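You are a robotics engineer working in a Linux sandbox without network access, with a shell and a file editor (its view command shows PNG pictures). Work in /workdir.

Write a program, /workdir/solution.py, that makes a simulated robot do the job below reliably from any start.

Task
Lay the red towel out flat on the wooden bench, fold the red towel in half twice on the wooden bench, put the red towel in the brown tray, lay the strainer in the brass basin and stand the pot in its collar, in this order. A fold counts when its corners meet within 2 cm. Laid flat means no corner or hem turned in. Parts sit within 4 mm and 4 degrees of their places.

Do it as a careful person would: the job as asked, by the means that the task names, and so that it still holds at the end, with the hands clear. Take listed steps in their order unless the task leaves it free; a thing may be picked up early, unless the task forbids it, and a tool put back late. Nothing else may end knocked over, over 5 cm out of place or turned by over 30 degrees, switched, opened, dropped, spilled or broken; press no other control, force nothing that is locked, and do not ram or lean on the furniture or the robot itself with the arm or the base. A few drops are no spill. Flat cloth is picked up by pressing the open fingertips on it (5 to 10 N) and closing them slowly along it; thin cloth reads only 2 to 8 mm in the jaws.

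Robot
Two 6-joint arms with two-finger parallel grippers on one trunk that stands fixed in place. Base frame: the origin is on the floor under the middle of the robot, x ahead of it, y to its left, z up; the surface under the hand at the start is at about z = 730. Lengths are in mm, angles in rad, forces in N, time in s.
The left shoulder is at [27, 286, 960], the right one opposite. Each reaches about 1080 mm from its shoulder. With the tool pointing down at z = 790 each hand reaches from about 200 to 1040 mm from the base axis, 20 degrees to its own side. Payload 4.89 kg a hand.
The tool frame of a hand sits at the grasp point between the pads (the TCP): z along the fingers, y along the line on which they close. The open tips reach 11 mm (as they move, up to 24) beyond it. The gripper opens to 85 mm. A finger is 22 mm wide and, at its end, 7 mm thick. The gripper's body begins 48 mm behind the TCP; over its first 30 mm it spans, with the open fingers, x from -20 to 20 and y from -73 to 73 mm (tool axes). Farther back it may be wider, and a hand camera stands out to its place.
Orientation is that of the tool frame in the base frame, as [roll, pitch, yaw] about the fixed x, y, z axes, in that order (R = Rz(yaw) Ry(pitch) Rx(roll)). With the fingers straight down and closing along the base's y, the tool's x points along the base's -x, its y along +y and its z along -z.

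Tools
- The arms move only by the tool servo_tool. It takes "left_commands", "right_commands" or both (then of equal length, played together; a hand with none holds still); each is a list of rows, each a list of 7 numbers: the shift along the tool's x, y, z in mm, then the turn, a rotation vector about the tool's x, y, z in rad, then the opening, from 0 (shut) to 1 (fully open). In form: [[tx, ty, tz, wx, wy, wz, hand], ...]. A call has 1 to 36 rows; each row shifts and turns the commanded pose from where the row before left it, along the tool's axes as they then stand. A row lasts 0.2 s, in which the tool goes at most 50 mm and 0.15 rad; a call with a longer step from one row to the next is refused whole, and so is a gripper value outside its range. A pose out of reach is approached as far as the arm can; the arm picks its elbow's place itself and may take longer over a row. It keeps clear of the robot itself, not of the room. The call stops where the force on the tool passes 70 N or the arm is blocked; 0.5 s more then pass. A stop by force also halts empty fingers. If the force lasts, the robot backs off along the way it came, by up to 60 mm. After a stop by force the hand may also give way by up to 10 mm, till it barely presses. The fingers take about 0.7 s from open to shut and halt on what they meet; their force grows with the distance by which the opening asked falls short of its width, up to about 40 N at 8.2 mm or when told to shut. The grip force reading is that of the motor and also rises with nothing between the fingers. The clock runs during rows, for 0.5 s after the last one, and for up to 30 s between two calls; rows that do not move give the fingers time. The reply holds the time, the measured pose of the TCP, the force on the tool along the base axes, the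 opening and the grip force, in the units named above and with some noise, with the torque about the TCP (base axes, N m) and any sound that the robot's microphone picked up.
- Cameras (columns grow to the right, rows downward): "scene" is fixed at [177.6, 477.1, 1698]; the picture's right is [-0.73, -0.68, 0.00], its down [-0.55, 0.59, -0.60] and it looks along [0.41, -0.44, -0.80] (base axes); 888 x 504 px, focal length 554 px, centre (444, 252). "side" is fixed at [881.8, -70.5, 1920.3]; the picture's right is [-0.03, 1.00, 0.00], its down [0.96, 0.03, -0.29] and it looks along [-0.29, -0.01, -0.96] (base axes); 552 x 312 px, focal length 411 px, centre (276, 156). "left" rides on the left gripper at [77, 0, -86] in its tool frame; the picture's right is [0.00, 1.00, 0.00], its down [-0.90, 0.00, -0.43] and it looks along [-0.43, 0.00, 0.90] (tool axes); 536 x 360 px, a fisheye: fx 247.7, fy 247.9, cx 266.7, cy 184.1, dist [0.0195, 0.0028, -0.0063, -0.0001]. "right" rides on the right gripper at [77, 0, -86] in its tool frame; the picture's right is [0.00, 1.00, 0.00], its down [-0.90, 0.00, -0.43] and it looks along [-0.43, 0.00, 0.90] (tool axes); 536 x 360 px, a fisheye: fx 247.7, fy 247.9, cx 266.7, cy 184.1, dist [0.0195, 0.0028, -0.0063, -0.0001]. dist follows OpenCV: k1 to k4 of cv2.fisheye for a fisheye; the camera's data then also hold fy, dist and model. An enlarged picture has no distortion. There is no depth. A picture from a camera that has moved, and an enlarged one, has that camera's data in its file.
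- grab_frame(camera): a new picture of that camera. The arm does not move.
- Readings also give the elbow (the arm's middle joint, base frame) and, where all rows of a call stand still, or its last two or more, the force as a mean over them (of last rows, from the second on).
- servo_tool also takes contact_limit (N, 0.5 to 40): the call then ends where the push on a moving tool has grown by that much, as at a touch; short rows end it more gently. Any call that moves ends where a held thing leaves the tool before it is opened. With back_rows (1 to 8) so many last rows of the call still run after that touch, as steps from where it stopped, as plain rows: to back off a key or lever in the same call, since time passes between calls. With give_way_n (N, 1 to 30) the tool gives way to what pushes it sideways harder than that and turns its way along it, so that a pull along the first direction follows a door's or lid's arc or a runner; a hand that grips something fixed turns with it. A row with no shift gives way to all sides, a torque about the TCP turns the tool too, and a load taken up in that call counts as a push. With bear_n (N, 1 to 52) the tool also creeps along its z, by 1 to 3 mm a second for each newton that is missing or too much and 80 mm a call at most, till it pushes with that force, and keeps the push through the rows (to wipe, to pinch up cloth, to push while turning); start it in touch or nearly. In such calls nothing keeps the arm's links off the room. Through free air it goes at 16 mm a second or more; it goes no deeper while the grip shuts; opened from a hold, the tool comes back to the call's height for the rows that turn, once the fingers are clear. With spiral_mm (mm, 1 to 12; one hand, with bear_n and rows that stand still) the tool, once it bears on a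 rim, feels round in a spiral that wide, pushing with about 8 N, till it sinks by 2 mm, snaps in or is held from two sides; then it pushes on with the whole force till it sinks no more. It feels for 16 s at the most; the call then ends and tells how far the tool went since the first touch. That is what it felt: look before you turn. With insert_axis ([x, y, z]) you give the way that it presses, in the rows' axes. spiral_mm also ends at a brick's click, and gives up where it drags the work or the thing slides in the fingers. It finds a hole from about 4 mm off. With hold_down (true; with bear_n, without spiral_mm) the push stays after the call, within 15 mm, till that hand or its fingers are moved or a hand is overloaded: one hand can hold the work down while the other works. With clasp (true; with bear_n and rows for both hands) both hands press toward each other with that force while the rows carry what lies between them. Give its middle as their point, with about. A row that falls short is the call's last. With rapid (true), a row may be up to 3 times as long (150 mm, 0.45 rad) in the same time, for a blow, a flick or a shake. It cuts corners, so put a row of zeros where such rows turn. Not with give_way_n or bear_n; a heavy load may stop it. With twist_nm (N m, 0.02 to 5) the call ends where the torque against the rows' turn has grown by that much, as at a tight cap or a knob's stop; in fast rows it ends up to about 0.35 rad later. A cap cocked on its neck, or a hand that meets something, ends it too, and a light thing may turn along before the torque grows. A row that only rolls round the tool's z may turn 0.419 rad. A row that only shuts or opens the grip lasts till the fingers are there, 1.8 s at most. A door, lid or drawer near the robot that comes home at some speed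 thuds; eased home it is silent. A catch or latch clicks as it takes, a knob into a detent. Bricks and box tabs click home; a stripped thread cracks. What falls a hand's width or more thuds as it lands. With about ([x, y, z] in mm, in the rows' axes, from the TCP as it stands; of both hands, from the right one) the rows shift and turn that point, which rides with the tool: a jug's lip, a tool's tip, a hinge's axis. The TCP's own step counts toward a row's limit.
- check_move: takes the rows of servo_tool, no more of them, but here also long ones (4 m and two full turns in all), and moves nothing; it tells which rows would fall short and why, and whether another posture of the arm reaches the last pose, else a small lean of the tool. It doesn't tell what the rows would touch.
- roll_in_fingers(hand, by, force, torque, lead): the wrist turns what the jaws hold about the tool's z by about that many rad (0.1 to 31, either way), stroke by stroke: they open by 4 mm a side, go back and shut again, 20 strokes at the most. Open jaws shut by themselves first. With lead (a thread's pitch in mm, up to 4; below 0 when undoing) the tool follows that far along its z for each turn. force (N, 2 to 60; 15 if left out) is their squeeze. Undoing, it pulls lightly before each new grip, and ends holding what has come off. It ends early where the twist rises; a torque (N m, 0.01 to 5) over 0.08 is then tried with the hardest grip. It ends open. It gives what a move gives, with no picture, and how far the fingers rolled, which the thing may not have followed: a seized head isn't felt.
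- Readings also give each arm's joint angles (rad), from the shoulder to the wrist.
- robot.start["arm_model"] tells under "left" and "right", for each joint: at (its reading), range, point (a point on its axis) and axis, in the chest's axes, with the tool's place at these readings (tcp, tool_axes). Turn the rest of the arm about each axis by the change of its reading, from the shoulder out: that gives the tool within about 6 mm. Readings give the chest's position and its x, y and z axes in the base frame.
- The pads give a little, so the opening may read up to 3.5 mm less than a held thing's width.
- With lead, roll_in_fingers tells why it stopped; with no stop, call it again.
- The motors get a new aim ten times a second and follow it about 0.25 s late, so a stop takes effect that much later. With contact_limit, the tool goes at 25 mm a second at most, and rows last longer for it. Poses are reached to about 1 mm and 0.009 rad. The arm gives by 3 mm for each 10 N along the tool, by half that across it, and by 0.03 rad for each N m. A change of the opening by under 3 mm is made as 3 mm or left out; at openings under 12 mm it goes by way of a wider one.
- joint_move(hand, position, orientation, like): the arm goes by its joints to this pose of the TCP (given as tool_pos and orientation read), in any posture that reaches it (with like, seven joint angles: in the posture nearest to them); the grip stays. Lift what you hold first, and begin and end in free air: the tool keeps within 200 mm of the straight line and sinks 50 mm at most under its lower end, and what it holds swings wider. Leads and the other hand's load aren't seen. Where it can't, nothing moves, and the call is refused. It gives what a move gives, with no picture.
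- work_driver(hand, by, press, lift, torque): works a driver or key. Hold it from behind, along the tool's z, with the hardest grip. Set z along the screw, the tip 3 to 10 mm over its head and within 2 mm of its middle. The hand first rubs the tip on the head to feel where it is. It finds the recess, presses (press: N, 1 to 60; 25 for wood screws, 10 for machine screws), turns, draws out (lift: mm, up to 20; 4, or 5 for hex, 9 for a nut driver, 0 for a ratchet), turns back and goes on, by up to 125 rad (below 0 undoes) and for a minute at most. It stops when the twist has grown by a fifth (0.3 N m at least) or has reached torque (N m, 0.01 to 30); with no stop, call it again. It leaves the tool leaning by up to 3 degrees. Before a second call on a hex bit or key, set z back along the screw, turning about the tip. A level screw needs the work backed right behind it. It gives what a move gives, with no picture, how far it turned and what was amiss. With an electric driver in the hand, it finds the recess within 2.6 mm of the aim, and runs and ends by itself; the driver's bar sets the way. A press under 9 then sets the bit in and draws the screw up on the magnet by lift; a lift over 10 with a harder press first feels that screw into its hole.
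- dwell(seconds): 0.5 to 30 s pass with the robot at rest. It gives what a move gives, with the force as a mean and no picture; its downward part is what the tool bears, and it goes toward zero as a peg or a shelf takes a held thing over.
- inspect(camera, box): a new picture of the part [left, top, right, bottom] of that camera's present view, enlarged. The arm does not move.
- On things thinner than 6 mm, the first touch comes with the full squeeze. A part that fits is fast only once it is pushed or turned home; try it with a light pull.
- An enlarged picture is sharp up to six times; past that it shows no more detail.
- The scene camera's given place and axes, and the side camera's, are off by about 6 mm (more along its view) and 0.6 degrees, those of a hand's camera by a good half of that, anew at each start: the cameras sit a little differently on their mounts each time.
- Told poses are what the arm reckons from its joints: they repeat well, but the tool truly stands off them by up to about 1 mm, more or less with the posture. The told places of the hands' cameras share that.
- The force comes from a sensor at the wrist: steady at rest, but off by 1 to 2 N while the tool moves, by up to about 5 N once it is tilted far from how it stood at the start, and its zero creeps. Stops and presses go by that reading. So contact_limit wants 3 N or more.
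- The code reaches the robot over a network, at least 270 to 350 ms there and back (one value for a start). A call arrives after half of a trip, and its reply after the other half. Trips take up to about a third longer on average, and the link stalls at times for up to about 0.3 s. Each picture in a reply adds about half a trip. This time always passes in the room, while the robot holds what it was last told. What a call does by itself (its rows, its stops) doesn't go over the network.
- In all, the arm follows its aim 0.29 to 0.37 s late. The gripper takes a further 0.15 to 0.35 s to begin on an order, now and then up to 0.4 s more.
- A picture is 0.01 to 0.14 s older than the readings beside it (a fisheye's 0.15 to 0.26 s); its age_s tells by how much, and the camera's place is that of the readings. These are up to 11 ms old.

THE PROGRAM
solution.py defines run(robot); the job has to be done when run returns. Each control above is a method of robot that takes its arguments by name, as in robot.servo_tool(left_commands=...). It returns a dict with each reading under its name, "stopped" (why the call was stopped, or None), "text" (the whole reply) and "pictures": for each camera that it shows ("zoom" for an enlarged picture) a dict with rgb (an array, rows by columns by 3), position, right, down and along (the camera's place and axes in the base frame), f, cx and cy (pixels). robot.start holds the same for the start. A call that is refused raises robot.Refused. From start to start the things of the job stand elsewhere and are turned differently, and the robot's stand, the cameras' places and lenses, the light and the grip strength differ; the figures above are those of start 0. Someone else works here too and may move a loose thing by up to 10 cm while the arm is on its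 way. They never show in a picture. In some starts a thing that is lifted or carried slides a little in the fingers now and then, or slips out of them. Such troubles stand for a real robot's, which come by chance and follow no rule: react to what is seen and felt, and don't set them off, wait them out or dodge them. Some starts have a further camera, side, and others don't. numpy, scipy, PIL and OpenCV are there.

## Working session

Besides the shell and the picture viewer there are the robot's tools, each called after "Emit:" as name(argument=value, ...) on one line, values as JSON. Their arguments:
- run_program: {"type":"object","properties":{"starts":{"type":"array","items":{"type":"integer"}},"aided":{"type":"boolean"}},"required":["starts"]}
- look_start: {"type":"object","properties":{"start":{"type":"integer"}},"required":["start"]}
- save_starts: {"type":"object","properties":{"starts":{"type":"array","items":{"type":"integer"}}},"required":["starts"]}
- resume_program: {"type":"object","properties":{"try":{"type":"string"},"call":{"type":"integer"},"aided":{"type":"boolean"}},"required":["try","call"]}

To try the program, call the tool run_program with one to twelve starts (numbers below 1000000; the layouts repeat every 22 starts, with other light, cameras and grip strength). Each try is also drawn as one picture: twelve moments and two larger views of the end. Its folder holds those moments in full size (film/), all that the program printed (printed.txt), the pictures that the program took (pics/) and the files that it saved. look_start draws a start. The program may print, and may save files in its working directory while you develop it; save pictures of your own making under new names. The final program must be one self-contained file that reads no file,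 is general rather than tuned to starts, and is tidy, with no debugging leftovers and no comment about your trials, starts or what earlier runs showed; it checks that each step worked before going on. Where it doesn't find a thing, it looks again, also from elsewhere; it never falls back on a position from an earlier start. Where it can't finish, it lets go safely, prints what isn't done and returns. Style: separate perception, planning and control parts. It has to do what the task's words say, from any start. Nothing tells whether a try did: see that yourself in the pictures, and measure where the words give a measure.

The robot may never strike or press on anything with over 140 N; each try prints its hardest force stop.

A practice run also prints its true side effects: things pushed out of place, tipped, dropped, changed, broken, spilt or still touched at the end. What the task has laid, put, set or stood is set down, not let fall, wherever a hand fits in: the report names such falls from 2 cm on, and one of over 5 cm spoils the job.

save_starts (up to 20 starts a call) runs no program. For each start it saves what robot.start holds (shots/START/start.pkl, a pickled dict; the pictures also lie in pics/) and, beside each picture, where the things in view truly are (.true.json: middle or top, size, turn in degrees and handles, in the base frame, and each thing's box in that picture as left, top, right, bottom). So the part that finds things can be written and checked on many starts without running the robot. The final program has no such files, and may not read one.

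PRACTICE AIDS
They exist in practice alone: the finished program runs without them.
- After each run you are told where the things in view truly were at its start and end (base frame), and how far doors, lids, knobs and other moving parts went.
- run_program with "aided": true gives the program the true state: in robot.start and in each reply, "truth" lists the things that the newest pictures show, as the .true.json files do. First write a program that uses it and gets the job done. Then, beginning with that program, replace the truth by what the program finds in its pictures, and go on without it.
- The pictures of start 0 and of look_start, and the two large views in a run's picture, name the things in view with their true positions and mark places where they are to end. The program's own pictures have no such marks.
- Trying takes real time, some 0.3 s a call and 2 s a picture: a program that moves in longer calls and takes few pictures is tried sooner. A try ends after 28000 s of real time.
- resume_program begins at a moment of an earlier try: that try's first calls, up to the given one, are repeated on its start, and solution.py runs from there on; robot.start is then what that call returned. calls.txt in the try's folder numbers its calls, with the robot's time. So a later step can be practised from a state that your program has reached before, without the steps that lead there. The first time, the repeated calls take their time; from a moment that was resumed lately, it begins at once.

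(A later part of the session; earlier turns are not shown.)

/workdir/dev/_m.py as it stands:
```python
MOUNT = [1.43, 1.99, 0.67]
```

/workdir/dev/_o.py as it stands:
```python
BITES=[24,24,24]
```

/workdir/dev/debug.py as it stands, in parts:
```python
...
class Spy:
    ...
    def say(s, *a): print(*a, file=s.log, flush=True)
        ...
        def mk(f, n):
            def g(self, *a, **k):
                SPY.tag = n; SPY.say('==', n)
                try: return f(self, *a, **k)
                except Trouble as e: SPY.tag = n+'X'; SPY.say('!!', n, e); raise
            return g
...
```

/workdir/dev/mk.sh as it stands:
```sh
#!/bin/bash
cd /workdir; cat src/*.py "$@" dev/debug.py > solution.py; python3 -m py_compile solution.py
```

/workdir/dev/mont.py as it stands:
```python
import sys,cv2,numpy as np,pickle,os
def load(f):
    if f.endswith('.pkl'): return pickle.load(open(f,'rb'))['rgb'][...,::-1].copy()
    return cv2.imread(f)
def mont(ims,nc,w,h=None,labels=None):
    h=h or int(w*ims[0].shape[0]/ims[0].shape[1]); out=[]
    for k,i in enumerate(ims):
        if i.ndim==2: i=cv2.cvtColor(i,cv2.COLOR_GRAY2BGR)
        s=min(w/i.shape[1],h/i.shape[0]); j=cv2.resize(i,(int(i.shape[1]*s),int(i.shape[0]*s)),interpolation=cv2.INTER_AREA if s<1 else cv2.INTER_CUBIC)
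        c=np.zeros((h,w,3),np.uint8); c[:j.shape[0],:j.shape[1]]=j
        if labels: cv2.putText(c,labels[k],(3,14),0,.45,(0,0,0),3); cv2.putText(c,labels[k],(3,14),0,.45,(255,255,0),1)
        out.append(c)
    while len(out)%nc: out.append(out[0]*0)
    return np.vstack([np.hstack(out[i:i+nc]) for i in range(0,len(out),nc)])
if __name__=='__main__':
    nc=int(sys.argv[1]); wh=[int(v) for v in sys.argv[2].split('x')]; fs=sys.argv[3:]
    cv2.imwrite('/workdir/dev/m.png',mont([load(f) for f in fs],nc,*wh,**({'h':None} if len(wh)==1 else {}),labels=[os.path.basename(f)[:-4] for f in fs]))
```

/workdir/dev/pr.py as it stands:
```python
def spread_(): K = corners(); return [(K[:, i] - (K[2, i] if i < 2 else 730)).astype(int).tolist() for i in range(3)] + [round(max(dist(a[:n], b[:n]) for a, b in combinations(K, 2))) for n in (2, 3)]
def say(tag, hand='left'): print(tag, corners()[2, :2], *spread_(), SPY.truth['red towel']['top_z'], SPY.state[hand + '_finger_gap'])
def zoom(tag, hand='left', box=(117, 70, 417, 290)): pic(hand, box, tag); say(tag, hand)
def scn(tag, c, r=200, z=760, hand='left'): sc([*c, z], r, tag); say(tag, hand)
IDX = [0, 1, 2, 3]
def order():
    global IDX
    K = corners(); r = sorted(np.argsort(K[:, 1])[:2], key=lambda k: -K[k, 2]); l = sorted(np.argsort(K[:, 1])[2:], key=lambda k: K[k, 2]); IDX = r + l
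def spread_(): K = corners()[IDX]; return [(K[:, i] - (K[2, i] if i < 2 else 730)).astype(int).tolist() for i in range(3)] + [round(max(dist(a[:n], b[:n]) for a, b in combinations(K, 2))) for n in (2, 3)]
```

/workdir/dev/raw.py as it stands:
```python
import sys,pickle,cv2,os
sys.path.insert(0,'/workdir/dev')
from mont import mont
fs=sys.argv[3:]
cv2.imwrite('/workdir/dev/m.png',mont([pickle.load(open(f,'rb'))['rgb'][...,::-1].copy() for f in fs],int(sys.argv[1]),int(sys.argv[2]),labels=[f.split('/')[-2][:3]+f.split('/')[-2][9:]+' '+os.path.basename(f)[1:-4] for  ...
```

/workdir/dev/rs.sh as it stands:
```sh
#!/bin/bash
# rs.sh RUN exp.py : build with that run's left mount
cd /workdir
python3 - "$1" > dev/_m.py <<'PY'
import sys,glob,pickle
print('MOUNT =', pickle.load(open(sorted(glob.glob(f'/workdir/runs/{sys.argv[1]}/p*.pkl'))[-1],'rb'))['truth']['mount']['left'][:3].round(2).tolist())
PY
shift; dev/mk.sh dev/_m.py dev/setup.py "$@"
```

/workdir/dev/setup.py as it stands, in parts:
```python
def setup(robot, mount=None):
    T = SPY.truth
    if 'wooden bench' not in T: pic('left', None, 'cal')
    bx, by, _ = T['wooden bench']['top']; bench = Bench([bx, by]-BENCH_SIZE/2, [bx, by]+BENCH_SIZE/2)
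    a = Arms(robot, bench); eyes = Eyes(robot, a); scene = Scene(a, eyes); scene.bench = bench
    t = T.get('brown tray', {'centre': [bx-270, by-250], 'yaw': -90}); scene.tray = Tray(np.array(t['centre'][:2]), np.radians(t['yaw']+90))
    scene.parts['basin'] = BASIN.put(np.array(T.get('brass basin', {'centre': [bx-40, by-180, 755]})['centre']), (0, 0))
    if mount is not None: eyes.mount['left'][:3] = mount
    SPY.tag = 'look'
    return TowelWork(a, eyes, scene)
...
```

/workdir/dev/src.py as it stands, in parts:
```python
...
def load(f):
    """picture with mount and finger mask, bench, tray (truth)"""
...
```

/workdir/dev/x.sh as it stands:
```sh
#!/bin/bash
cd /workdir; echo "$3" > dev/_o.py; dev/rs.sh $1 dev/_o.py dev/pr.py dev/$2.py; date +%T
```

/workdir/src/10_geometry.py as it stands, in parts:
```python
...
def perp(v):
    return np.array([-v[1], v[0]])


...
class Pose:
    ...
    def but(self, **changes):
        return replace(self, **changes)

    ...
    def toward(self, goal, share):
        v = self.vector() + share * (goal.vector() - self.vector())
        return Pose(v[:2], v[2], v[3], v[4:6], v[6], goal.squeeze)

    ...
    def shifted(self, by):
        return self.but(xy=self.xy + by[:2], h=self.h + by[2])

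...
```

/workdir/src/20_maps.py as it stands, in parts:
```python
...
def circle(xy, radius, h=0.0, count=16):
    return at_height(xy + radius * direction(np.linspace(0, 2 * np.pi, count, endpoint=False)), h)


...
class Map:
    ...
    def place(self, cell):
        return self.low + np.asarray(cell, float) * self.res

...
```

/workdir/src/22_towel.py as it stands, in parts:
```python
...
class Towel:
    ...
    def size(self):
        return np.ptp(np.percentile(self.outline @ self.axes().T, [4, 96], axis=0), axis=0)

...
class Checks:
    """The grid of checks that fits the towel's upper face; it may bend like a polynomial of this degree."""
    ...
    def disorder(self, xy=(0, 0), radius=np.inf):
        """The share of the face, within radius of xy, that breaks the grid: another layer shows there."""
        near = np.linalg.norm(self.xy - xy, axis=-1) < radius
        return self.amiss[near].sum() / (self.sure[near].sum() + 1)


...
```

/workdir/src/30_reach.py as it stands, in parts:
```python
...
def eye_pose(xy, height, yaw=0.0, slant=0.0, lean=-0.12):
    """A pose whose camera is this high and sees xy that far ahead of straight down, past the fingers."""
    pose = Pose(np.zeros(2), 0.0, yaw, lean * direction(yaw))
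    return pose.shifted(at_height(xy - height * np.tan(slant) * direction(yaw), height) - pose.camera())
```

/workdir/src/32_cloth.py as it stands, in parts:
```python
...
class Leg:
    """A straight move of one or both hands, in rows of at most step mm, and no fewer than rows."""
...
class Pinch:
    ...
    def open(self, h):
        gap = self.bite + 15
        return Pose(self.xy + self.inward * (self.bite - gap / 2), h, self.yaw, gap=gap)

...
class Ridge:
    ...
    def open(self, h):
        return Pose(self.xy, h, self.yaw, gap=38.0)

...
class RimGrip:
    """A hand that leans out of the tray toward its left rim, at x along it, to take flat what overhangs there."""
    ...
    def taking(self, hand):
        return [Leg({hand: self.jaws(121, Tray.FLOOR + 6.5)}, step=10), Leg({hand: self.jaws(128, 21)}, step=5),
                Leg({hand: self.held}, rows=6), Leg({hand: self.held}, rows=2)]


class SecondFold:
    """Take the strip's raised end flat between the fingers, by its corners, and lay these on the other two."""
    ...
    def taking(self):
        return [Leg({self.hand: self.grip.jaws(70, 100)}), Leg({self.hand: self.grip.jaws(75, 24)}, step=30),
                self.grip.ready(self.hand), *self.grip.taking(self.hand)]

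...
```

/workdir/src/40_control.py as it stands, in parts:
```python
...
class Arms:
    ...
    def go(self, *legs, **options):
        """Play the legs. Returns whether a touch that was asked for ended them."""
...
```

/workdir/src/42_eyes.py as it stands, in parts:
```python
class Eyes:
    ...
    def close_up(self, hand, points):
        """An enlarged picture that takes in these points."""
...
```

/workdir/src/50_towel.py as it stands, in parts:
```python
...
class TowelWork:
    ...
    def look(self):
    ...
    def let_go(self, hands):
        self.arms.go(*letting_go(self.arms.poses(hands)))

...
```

View /workdir/dev/m.png

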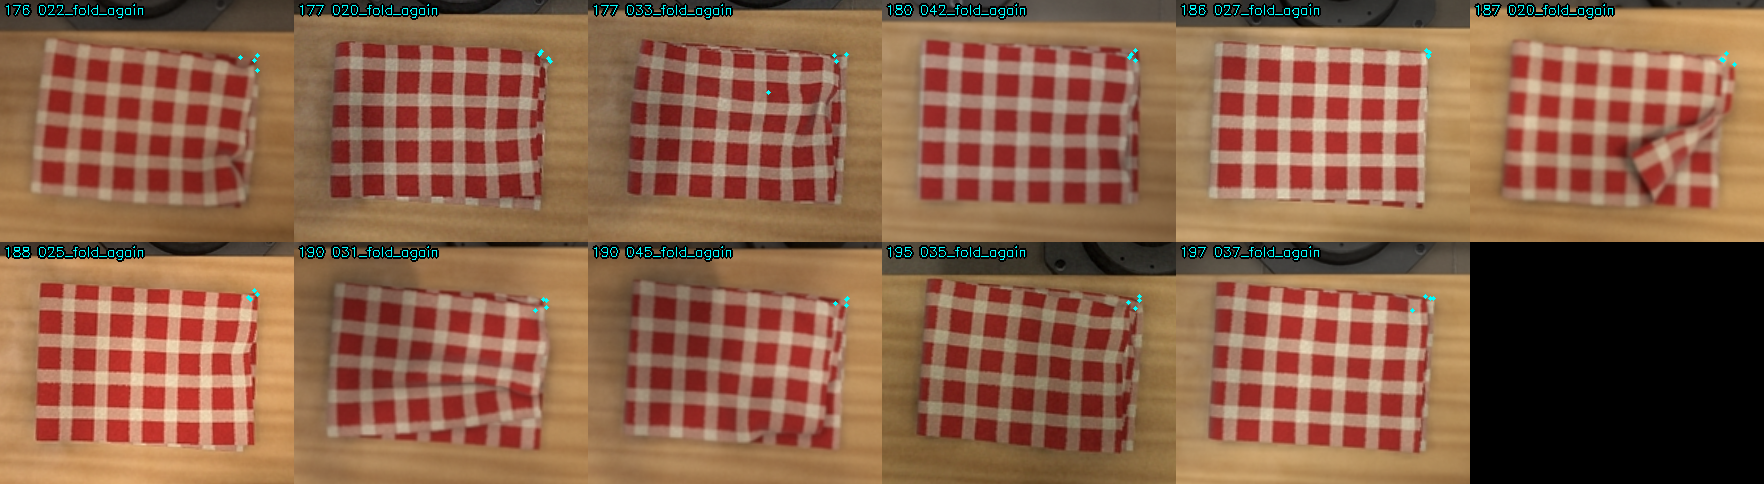

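```bash
cd /workdir && cat > dev/e73.py <<'EOF'
def arc(p, peak, zero, rate, side, side0, rise):
    aside, legs = p.end.but(xy=p.end.xy - side * perp(p.way) - 3 * p.way), []
    for s in np.linspace(0.05, 1, 20):
        pose = p.held.toward(aside, 0.3 - 0.3 * np.cos(np.pi * s) + 0.4 * s)
        lean = .95 * np.clip(rate * (zero - s), -1, 1) * p.way
        legs.append(Leg({p.hand: pose.but(xy=pose.xy - side0 * np.sin(np.pi * s) * perp(p.way), h=pose.h + min(peak, rise * np.sin(np.pi * s)), lean=lean)}))
    return [*legs, Leg({p.hand: p.end}, step=8)]
def run(robot):
    global IDX; IDX = ORDER
    w = setup(robot, MOUNT); a = w.arms; w.last_seen = w.scene.tray.place([-50, 300]); p = SecondFold(w.look(), w.scene.tray)
    a.go(*p.taking()); a.go({'left': eye_pose(p.middle + [0, 40], 480, 0, .0).shifted(np.array([170, 0, 0]))}) if 0 else a.go({'left': w.parked['left']})
    for n, v in enumerate(VARS):
        L = arc(p, *v)
        if STOPS: a.go(*L[:8]); scn('a', p.middle - [0, 130], 170); a.go(*L[8:13]); scn('b', p.middle - [0, 60], 170); L = L[13:]
        a.go(*L); scn(f'v{n}', p.middle, 150, 750)
        if n + 1 < len(VARS): a.go(*arc(p, 135, .5, 3.2, 0, 0, 135)[::-1], {p.hand: p.held})
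    w.let_go([p.hand]); w.last_seen = p.middle; SPY.tag = 'free'; t = w.look(); say('free'); print(t.size(), Checks(t, 1).disorder())
EOF
dev/x.sh 114_start198 e73 "ORDER=[3,0,1,2]; STOPS=1; VARS=[(80,.27,5,30,0,100),(135,.5,3.2,30,0,135),(135,.3,4,30,20,135)]"
```

```text
15:18:12
```

Emit:
resume_program(try="114_start198", call=89, aided=true)

```text
start 198: the program ran to its end; ended at 356 s after 30 calls; force stops 0; side effects: none; picture: runs/115_start198/film.png
truly, at the start (base frame, mm): red towel middle [654.0, 333.0, 752.0], its own corners [[706.0, 233.0, 731.0], [629.0, 354.0, 731.0], [566.0, 313.0, 731.0], [742.0, 354.0, 731.0]], 20% lying open; wooden bench top [728.0, -120.0, 730.0], turned 90.0 degrees; towel tray top [451.0, -402.0, 735.0], turned -88.0 degrees; brass basin middle [680.0, -301.0, 755.0], turned -90.0 degrees; brass strainer middle [707.0, -528.0, 744.0], turned 36.0 degrees; brass water pot middle [827.0, -356.0, 783.0], turned 158.0 degrees; brown tray middle [451.0, -402.0, 741.0], turned -88.0 degrees; camera rig leaflet middle [467.0, -1044.0, 1213.0], turned -90.0 degrees
truly, at the end (base frame, mm): red towel middle [399.0, -4.0, 736.0], its own corners [[312.0, -63.0, 734.0], [335.0, 118.0, 731.0], [336.0, 120.0, 731.0], [390.0, 115.0, 736.0]], 29% lying open; wooden bench top [728.0, -120.0, 730.0], turned 90.0 degrees; towel tray top [448.0, -377.0, 735.0], turned -90.0 degrees; brass basin middle [680.0, -301.0, 755.0], turned -90.0 degrees; brass strainer middle [707.0, -528.0, 744.0], turned 36.0 degrees; brass water pot middle [827.0, -356.0, 783.0], turned 158.0 degrees; reed mat middle [728.0, -385.0, 732.0], turned -90.0 degrees; brown tray middle [448.0, -377.0, 741.0], turned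 -90.0 degrees
a [344. 116.] [-2, -38, 0, 1] [-237, -293, 0, 1] [119, 4, 1, 1] 297 297 853.0 85.1
b [344. 116.] [49, -43, 0, 1] [-101, -228, 0, 1] [87, 3, 1, 1] 233 233 846.0 85.1
v0 [344. 116.] [10, -35, 0, 1] [-24, -201, 0, 1] [10, 3, 1, 1] 205 205 765.0 85.1
a [344. 116.] [1, -37, 0, 1] [-263, -208, 0, 1] [163, 10, 1, 1] 264 310 899.0 85.1
b [344. 116.] [14, -38, 0, 1] [-137, -205, 0, 1] [158, 6, 1, 1] 210 210 891.0 85.1
v1 [344. 116.] [11, -38, 0, 1] [-25, -206, 0, 1] [10, 2, 1, 1] 211 211 772.0 85.1
a [344. 116.] [18, -37, 0, 1] [-251, -218, 0, 1] [172, 9, 1, 1] 253 305 903.0 85.1
b [344. 116.] [33, -28, 0, 1] [-129, -180, 0, 1] [152, 8, 1, 1] 183 202 892.0 85.1
v2 [336. 117.] [56, -23, 0, 1] [-13, -181, 0, 2] [5, 4, 1, 1] 186 186 773.0 85.1
free [336. 120.] [55, -23, 0, 1] [-3, -181, 0, 2] [6, 4, 1, 1] 194 194 760.0 85.1
[199.04510038 236.60920306] 0.20093276331130974
```

```bash
cd /workdir; R=$(ls -td runs/*/ | head -1); python3 dev/raw.py 5 340 $(ls $R/p*.pkl | tail -10)
```

```text
(no output)
```

View /workdir/dev/m.png

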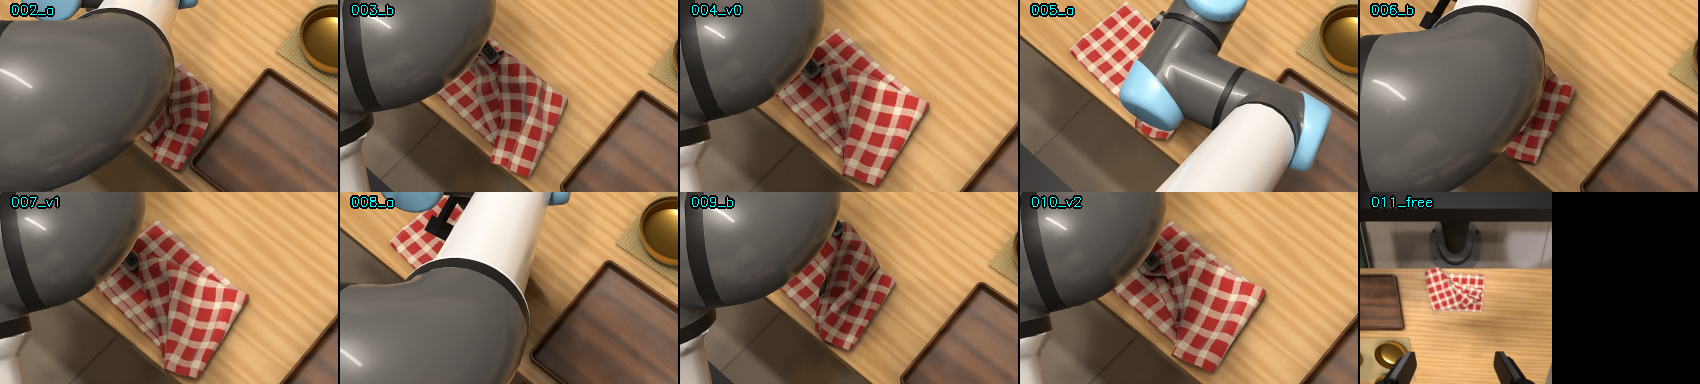

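```bash
cd /workdir && cat > dev/rs.sh <<'EOF'
#!/bin/bash
cd /workdir
python3 - "$1" > dev/_m.py <<'PY'
import sys,glob,pickle
F=sorted(glob.glob(f'/workdir/runs/{sys.argv[1]}/p*.pkl')); T=pickle.load(open(F[-1],'rb'))['truth']; T0=pickle.load(open(F[min(6,len(F)-1)],'rb'))['truth']
print('MOUNT =', T['mount']['left'][:3].round(2).tolist()); print('MOUNT_R =', T['mount']['right'][:3].round(2).tolist())
print('T0 =', {k:T0[k] for k in ('brown tray','wooden bench','brass basin') if k in T0})
PY
shift; dev/mk.sh dev/_m.py dev/setup.py "$@"
EOF
python3 - <<'EOF'
s=open('/workdir/dev/setup.py').read()
s=s.replace("    T = SPY.truth\n","    T = SPY.truth\n    for k in T0: T.setdefault(k, T0[k])\n").replace("eyes.mount['left'][:3] = mount","eyes.mount['left'][:3] = mount; eyes.mount['right'][:3] = MOUNT_R")
open('/workdir/dev/setup.py','w').write(s)
s=open('/workdir/dev/e73.py').read()
i=s.index("    a.go(*p.taking())"); j=s.index("    w.let_go")
s=s[:i]+'''    a.go({'left': eye_pose(p.middle, 300, -2.2, .75, .35)}, *p.taking())
    def see(tag): SPY.tag = tag; w.eyes.close_up('left', np.vstack([circle(p.middle - [0, 30], 150, h) for h in (0, 90)])); say(tag, 'right')
    for n, v in enumerate(VARS):
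        L = arc(p, *v)
        if STOPS: a.go(*L[:8]); see('a'); a.go(*L[8:13]); see('b'); L = L[13:]
        a.go(*L); see(f'v{n}')
        if n + 1 < len(VARS): a.go(*arc(p, 135, .5, 3.2, 0, 0, 135)[::-1], {p.hand: p.held})
'''+s[j:]
open('/workdir/dev/e73.py','w').write(s)
EOF
dev/x.sh 114_start198 e73 "ORDER=[3,0,1,2]; STOPS=1; VARS=[(80,.27,5,30,0,100),(135,.5,3.2,30,0,135),(135,.3,4,30,20,135)]"
```

```text
15:32:50
```

Emit:
resume_program(try="114_start198", call=89, aided=true)

```text
start 198: the program ran to its end; ended at 304 s after 12 calls; force stops 0; side effects: gamchha is still touched; picture: runs/116_start198/film.png
truly, at the start (base frame, mm): red towel middle [654.0, 333.0, 752.0], its own corners [[706.0, 233.0, 731.0], [629.0, 354.0, 731.0], [566.0, 313.0, 731.0], [742.0, 354.0, 731.0]], 20% lying open; wooden bench top [728.0, -120.0, 730.0], turned 90.0 degrees; towel tray top [451.0, -402.0, 735.0], turned -88.0 degrees; brass basin middle [680.0, -301.0, 755.0], turned -90.0 degrees; brass strainer middle [707.0, -528.0, 744.0], turned 36.0 degrees; brass water pot middle [827.0, -356.0, 783.0], turned 158.0 degrees; brown tray middle [451.0, -402.0, 741.0], turned -88.0 degrees; camera rig leaflet middle [467.0, -1044.0, 1213.0], turned -90.0 degrees
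truly, at the end (base frame, mm): red towel middle [403.0, -27.0, 747.0], its own corners [[365.0, -4.0, 841.0], [343.0, 115.0, 731.0], [344.0, 116.0, 731.0], [381.0, 11.0, 817.0]], 30% lying open; wooden bench top [728.0, -120.0, 730.0], turned 90.0 degrees; towel tray top [451.0, -402.0, 735.0], turned -88.0 degrees; brass basin middle [680.0, -301.0, 755.0], turned -90.0 degrees; brass strainer middle [707.0, -528.0, 744.0], turned 36.0 degrees; brass water pot middle [827.0, -356.0, 783.0], turned 158.0 degrees; brown tray middle [451.0, -402.0, 741.0], turned -88.0 degrees
a [344. 116.] [7, 4, 0, 1] [-232, -252, 0, 1] [104, 115, 1, 1] 253 278 845.0 1.9
b [344. 116.] [39, 21, 0, 1] [-108, -123, 0, 1] [86, 111, 1, 1] 126 167 841.0 1.9
EXC Trouble('a pose was out of reach')
```

```bash
cd /workdir; R=$(ls -td runs/*/ | head -1); python3 dev/raw.py 5 340 $(ls $R/p*.pkl | tail -10)
```

```text
(no output)
```

View /workdir/dev/m.png

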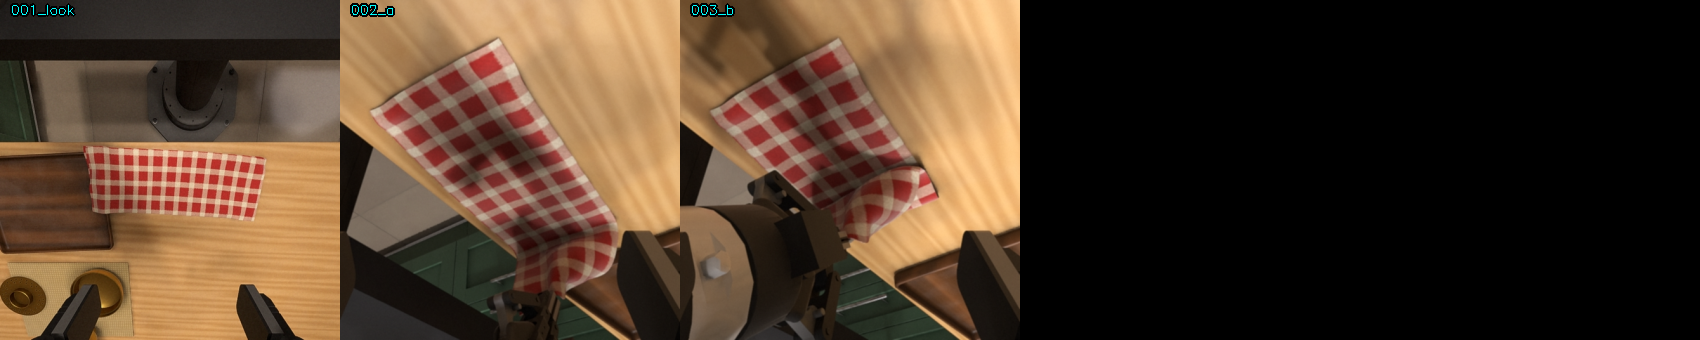

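```bash
cd /workdir && sed -i 's/eye_pose(p.middle, 300, -2.2, .75, .35)/eye_pose(p.middle, 500, -2.3, .85, .3)/' dev/e73.py; dev/x.sh 114_start198 e73 "ORDER=[3,0,1,2]; STOPS=0; VARS=[(80,.27,5,30,0,100),(135,.5,3.2,30,0,135),(135,.3,4,30,20,135),(105,.33,4,30,0,110)]"
```

```text
15:34:48
```

Emit:
resume_program(try="114_start198", call=89, aided=true)

```text
start 198: the program ran to its end; ended at 360 s after 21 calls; force stops 0; side effects: none; picture: runs/117_start198/film.png
truly, at the start (base frame, mm): red towel middle [654.0, 333.0, 752.0], its own corners [[706.0, 233.0, 731.0], [629.0, 354.0, 731.0], [566.0, 313.0, 731.0], [742.0, 354.0, 731.0]], 20% lying open; wooden bench top [728.0, -120.0, 730.0], turned 90.0 degrees; towel tray top [451.0, -402.0, 735.0], turned -88.0 degrees; brass basin middle [680.0, -301.0, 755.0], turned -90.0 degrees; brass strainer middle [707.0, -528.0, 744.0], turned 36.0 degrees; brass water pot middle [827.0, -356.0, 783.0], turned 158.0 degrees; brown tray middle [451.0, -402.0, 741.0], turned -88.0 degrees; camera rig leaflet middle [467.0, -1044.0, 1213.0], turned -90.0 degrees
truly, at the end (base frame, mm): red towel middle [401.0, 9.0, 735.0], its own corners [[348.0, 110.0, 747.0], [343.0, 115.0, 731.0], [344.0, 117.0, 731.0], [347.0, 117.0, 743.0]], 26% lying open; wooden bench top [728.0, -120.0, 730.0], turned 90.0 degrees; towel tray top [451.0, -402.0, 735.0], turned -88.0 degrees; brass basin middle [680.0, -301.0, 755.0], turned -90.0 degrees; brass strainer middle [707.0, -528.0, 744.0], turned 36.0 degrees; brass water pot middle [827.0, -356.0, 783.0], turned 158.0 degrees; brown tray middle [451.0, -402.0, 741.0], turned -88.0 degrees; reed mat middle [728.0, -385.0, 732.0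], turned -90.0 degrees
v0 [344. 116.] [4, 8, 0, 1] [-3, -10, 0, 1] [21, 30, 1, 1] 13 32 768.0 1.9
v1 [344. 116.] [4, 8, 0, 1] [-1, -9, 0, 1] [25, 31, 1, 1] 12 32 762.0 1.9
v2 [344. 116.] [5, 6, 0, 1] [-1, -7, 0, 1] [24, 26, 1, 1] 9 27 768.0 1.9
v3 [344. 116.] [5, 6, 0, 1] [-3, -9, 0, 1] [29, 28, 1, 1] 11 29 767.0 1.9
free [344. 117.] [4, 5, 0, 1] [2, -5, 0, 2] [13, 17, 1, 1] 8 18 765.0 85.1
[151.14284457 211.19133863] 0.15288888888888888
```

```bash
cd /workdir; R=$(ls -td runs/*/ | head -1); python3 dev/raw.py 5 340 $(ls $R/p*.pkl | tail -5)
```

```text
(no output)
```

View /workdir/dev/m.png

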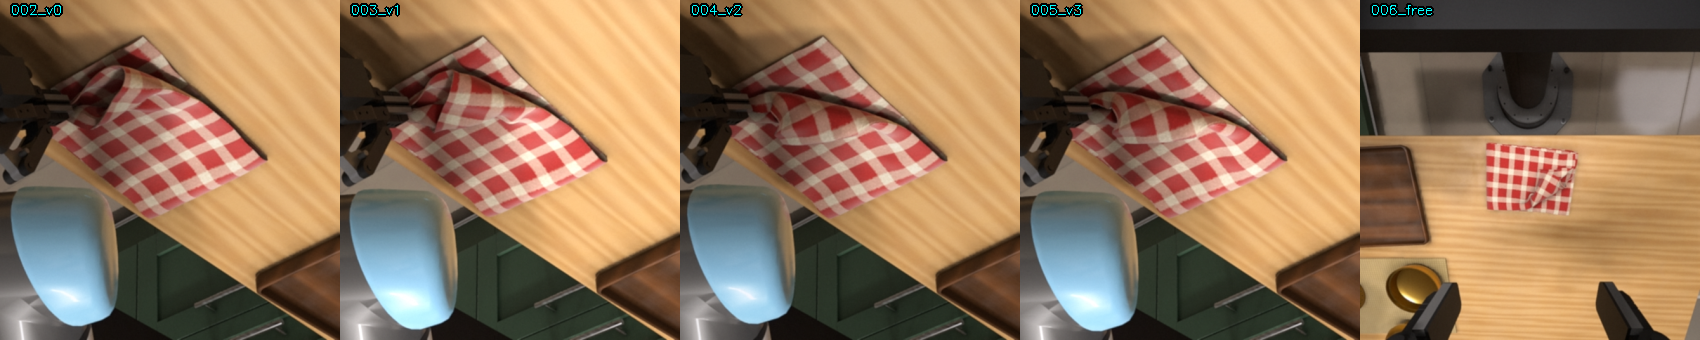

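```bash
cd /workdir && cat > dev/_p.py <<'EOF'
_rg = RimGrip.__init__
RimGrip.__init__ = lambda s, t, x: _rg(s, t, GX if x < -20 else x)
EOF
cat dev/_p.py >> dev/e73.py; dev/x.sh 114_start198 e73 "ORDER=[3,0,1,2]; GX=-45; STOPS=1; VARS=[(135,.5,3.2,20,0,135),(105,.35,4,20,0,110)]"
```

```text
15:39:43
```

Emit:
resume_program(try="114_start198", call=89, aided=true)

```text
start 198: the program ran to its end; ended at 334 s after 23 calls; force stops 0; side effects: none; picture: runs/118_start198/film.png
truly, at the start (base frame, mm): red towel middle [654.0, 333.0, 752.0], its own corners [[706.0, 233.0, 731.0], [629.0, 354.0, 731.0], [566.0, 313.0, 731.0], [742.0, 354.0, 731.0]], 20% lying open; wooden bench top [728.0, -120.0, 730.0], turned 90.0 degrees; towel tray top [451.0, -402.0, 735.0], turned -88.0 degrees; brass basin middle [680.0, -301.0, 755.0], turned -90.0 degrees; brass strainer middle [707.0, -528.0, 744.0], turned 36.0 degrees; brass water pot middle [827.0, -356.0, 783.0], turned 158.0 degrees; brown tray middle [451.0, -402.0, 741.0], turned -88.0 degrees; camera rig leaflet middle [467.0, -1044.0, 1213.0], turned -90.0 degrees
truly, at the end (base frame, mm): red towel middle [404.0, 3.0, 737.0], its own corners [[431.0, -45.0, 753.0], [343.0, 115.0, 731.0], [344.0, 116.0, 731.0], [398.0, 101.0, 734.0]], 26% lying open; wooden bench top [728.0, -120.0, 730.0], turned 90.0 degrees; towel tray top [451.0, -402.0, 735.0], turned -88.0 degrees; brass basin middle [680.0, -301.0, 755.0], turned -90.0 degrees; brass strainer middle [707.0, -528.0, 744.0], turned 36.0 degrees; brass water pot middle [827.0, -356.0, 783.0], turned 158.0 degrees; brown tray middle [451.0, -402.0, 741.0], turned -88.0 degrees; reed mat middle [728.0, -385.0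, 732.0], turned -90.0 degrees
a [344. 116.] [12, 23, 0, 1] [-284, -307, 0, 1] [142, 139, 1, 1] 309 338 897.0 1.9
b [344. 116.] [67, 53, 0, 1] [-87, -190, 0, 1] [113, 17, 1, 1] 198 199 888.0 1.9
v0 [344. 116.] [54, 49, 0, 1] [-2, -153, 0, 1] [7, 8, 1, 1] 161 161 779.0 1.9
a [344. 116.] [31, 90, 0, 1] [-222, -297, 0, 1] [99, 1, 1, 1] 311 311 874.0 1.9
b [344. 116.] [91, 96, 0, 1] [-112, -232, 0, 1] [78, 21, 1, 1] 252 252 862.0 1.9
v1 [344. 116.] [55, 89, 0, 1] [-14, -159, 0, 1] [4, 24, 1, 1] 183 184 770.0 1.9
free [344. 116.] [55, 88, 0, 1] [-14, -160, 0, 1] [4, 23, 1, 1] 183 184 765.0 85.1
[165.31733818 216.37361218] 0.216
```

```bash
cd /workdir; R=$(ls -td runs/*/ | head -1); python3 dev/raw.py 4 340 $(ls $R/p*.pkl | tail -7)
```

```text
(no output)
```

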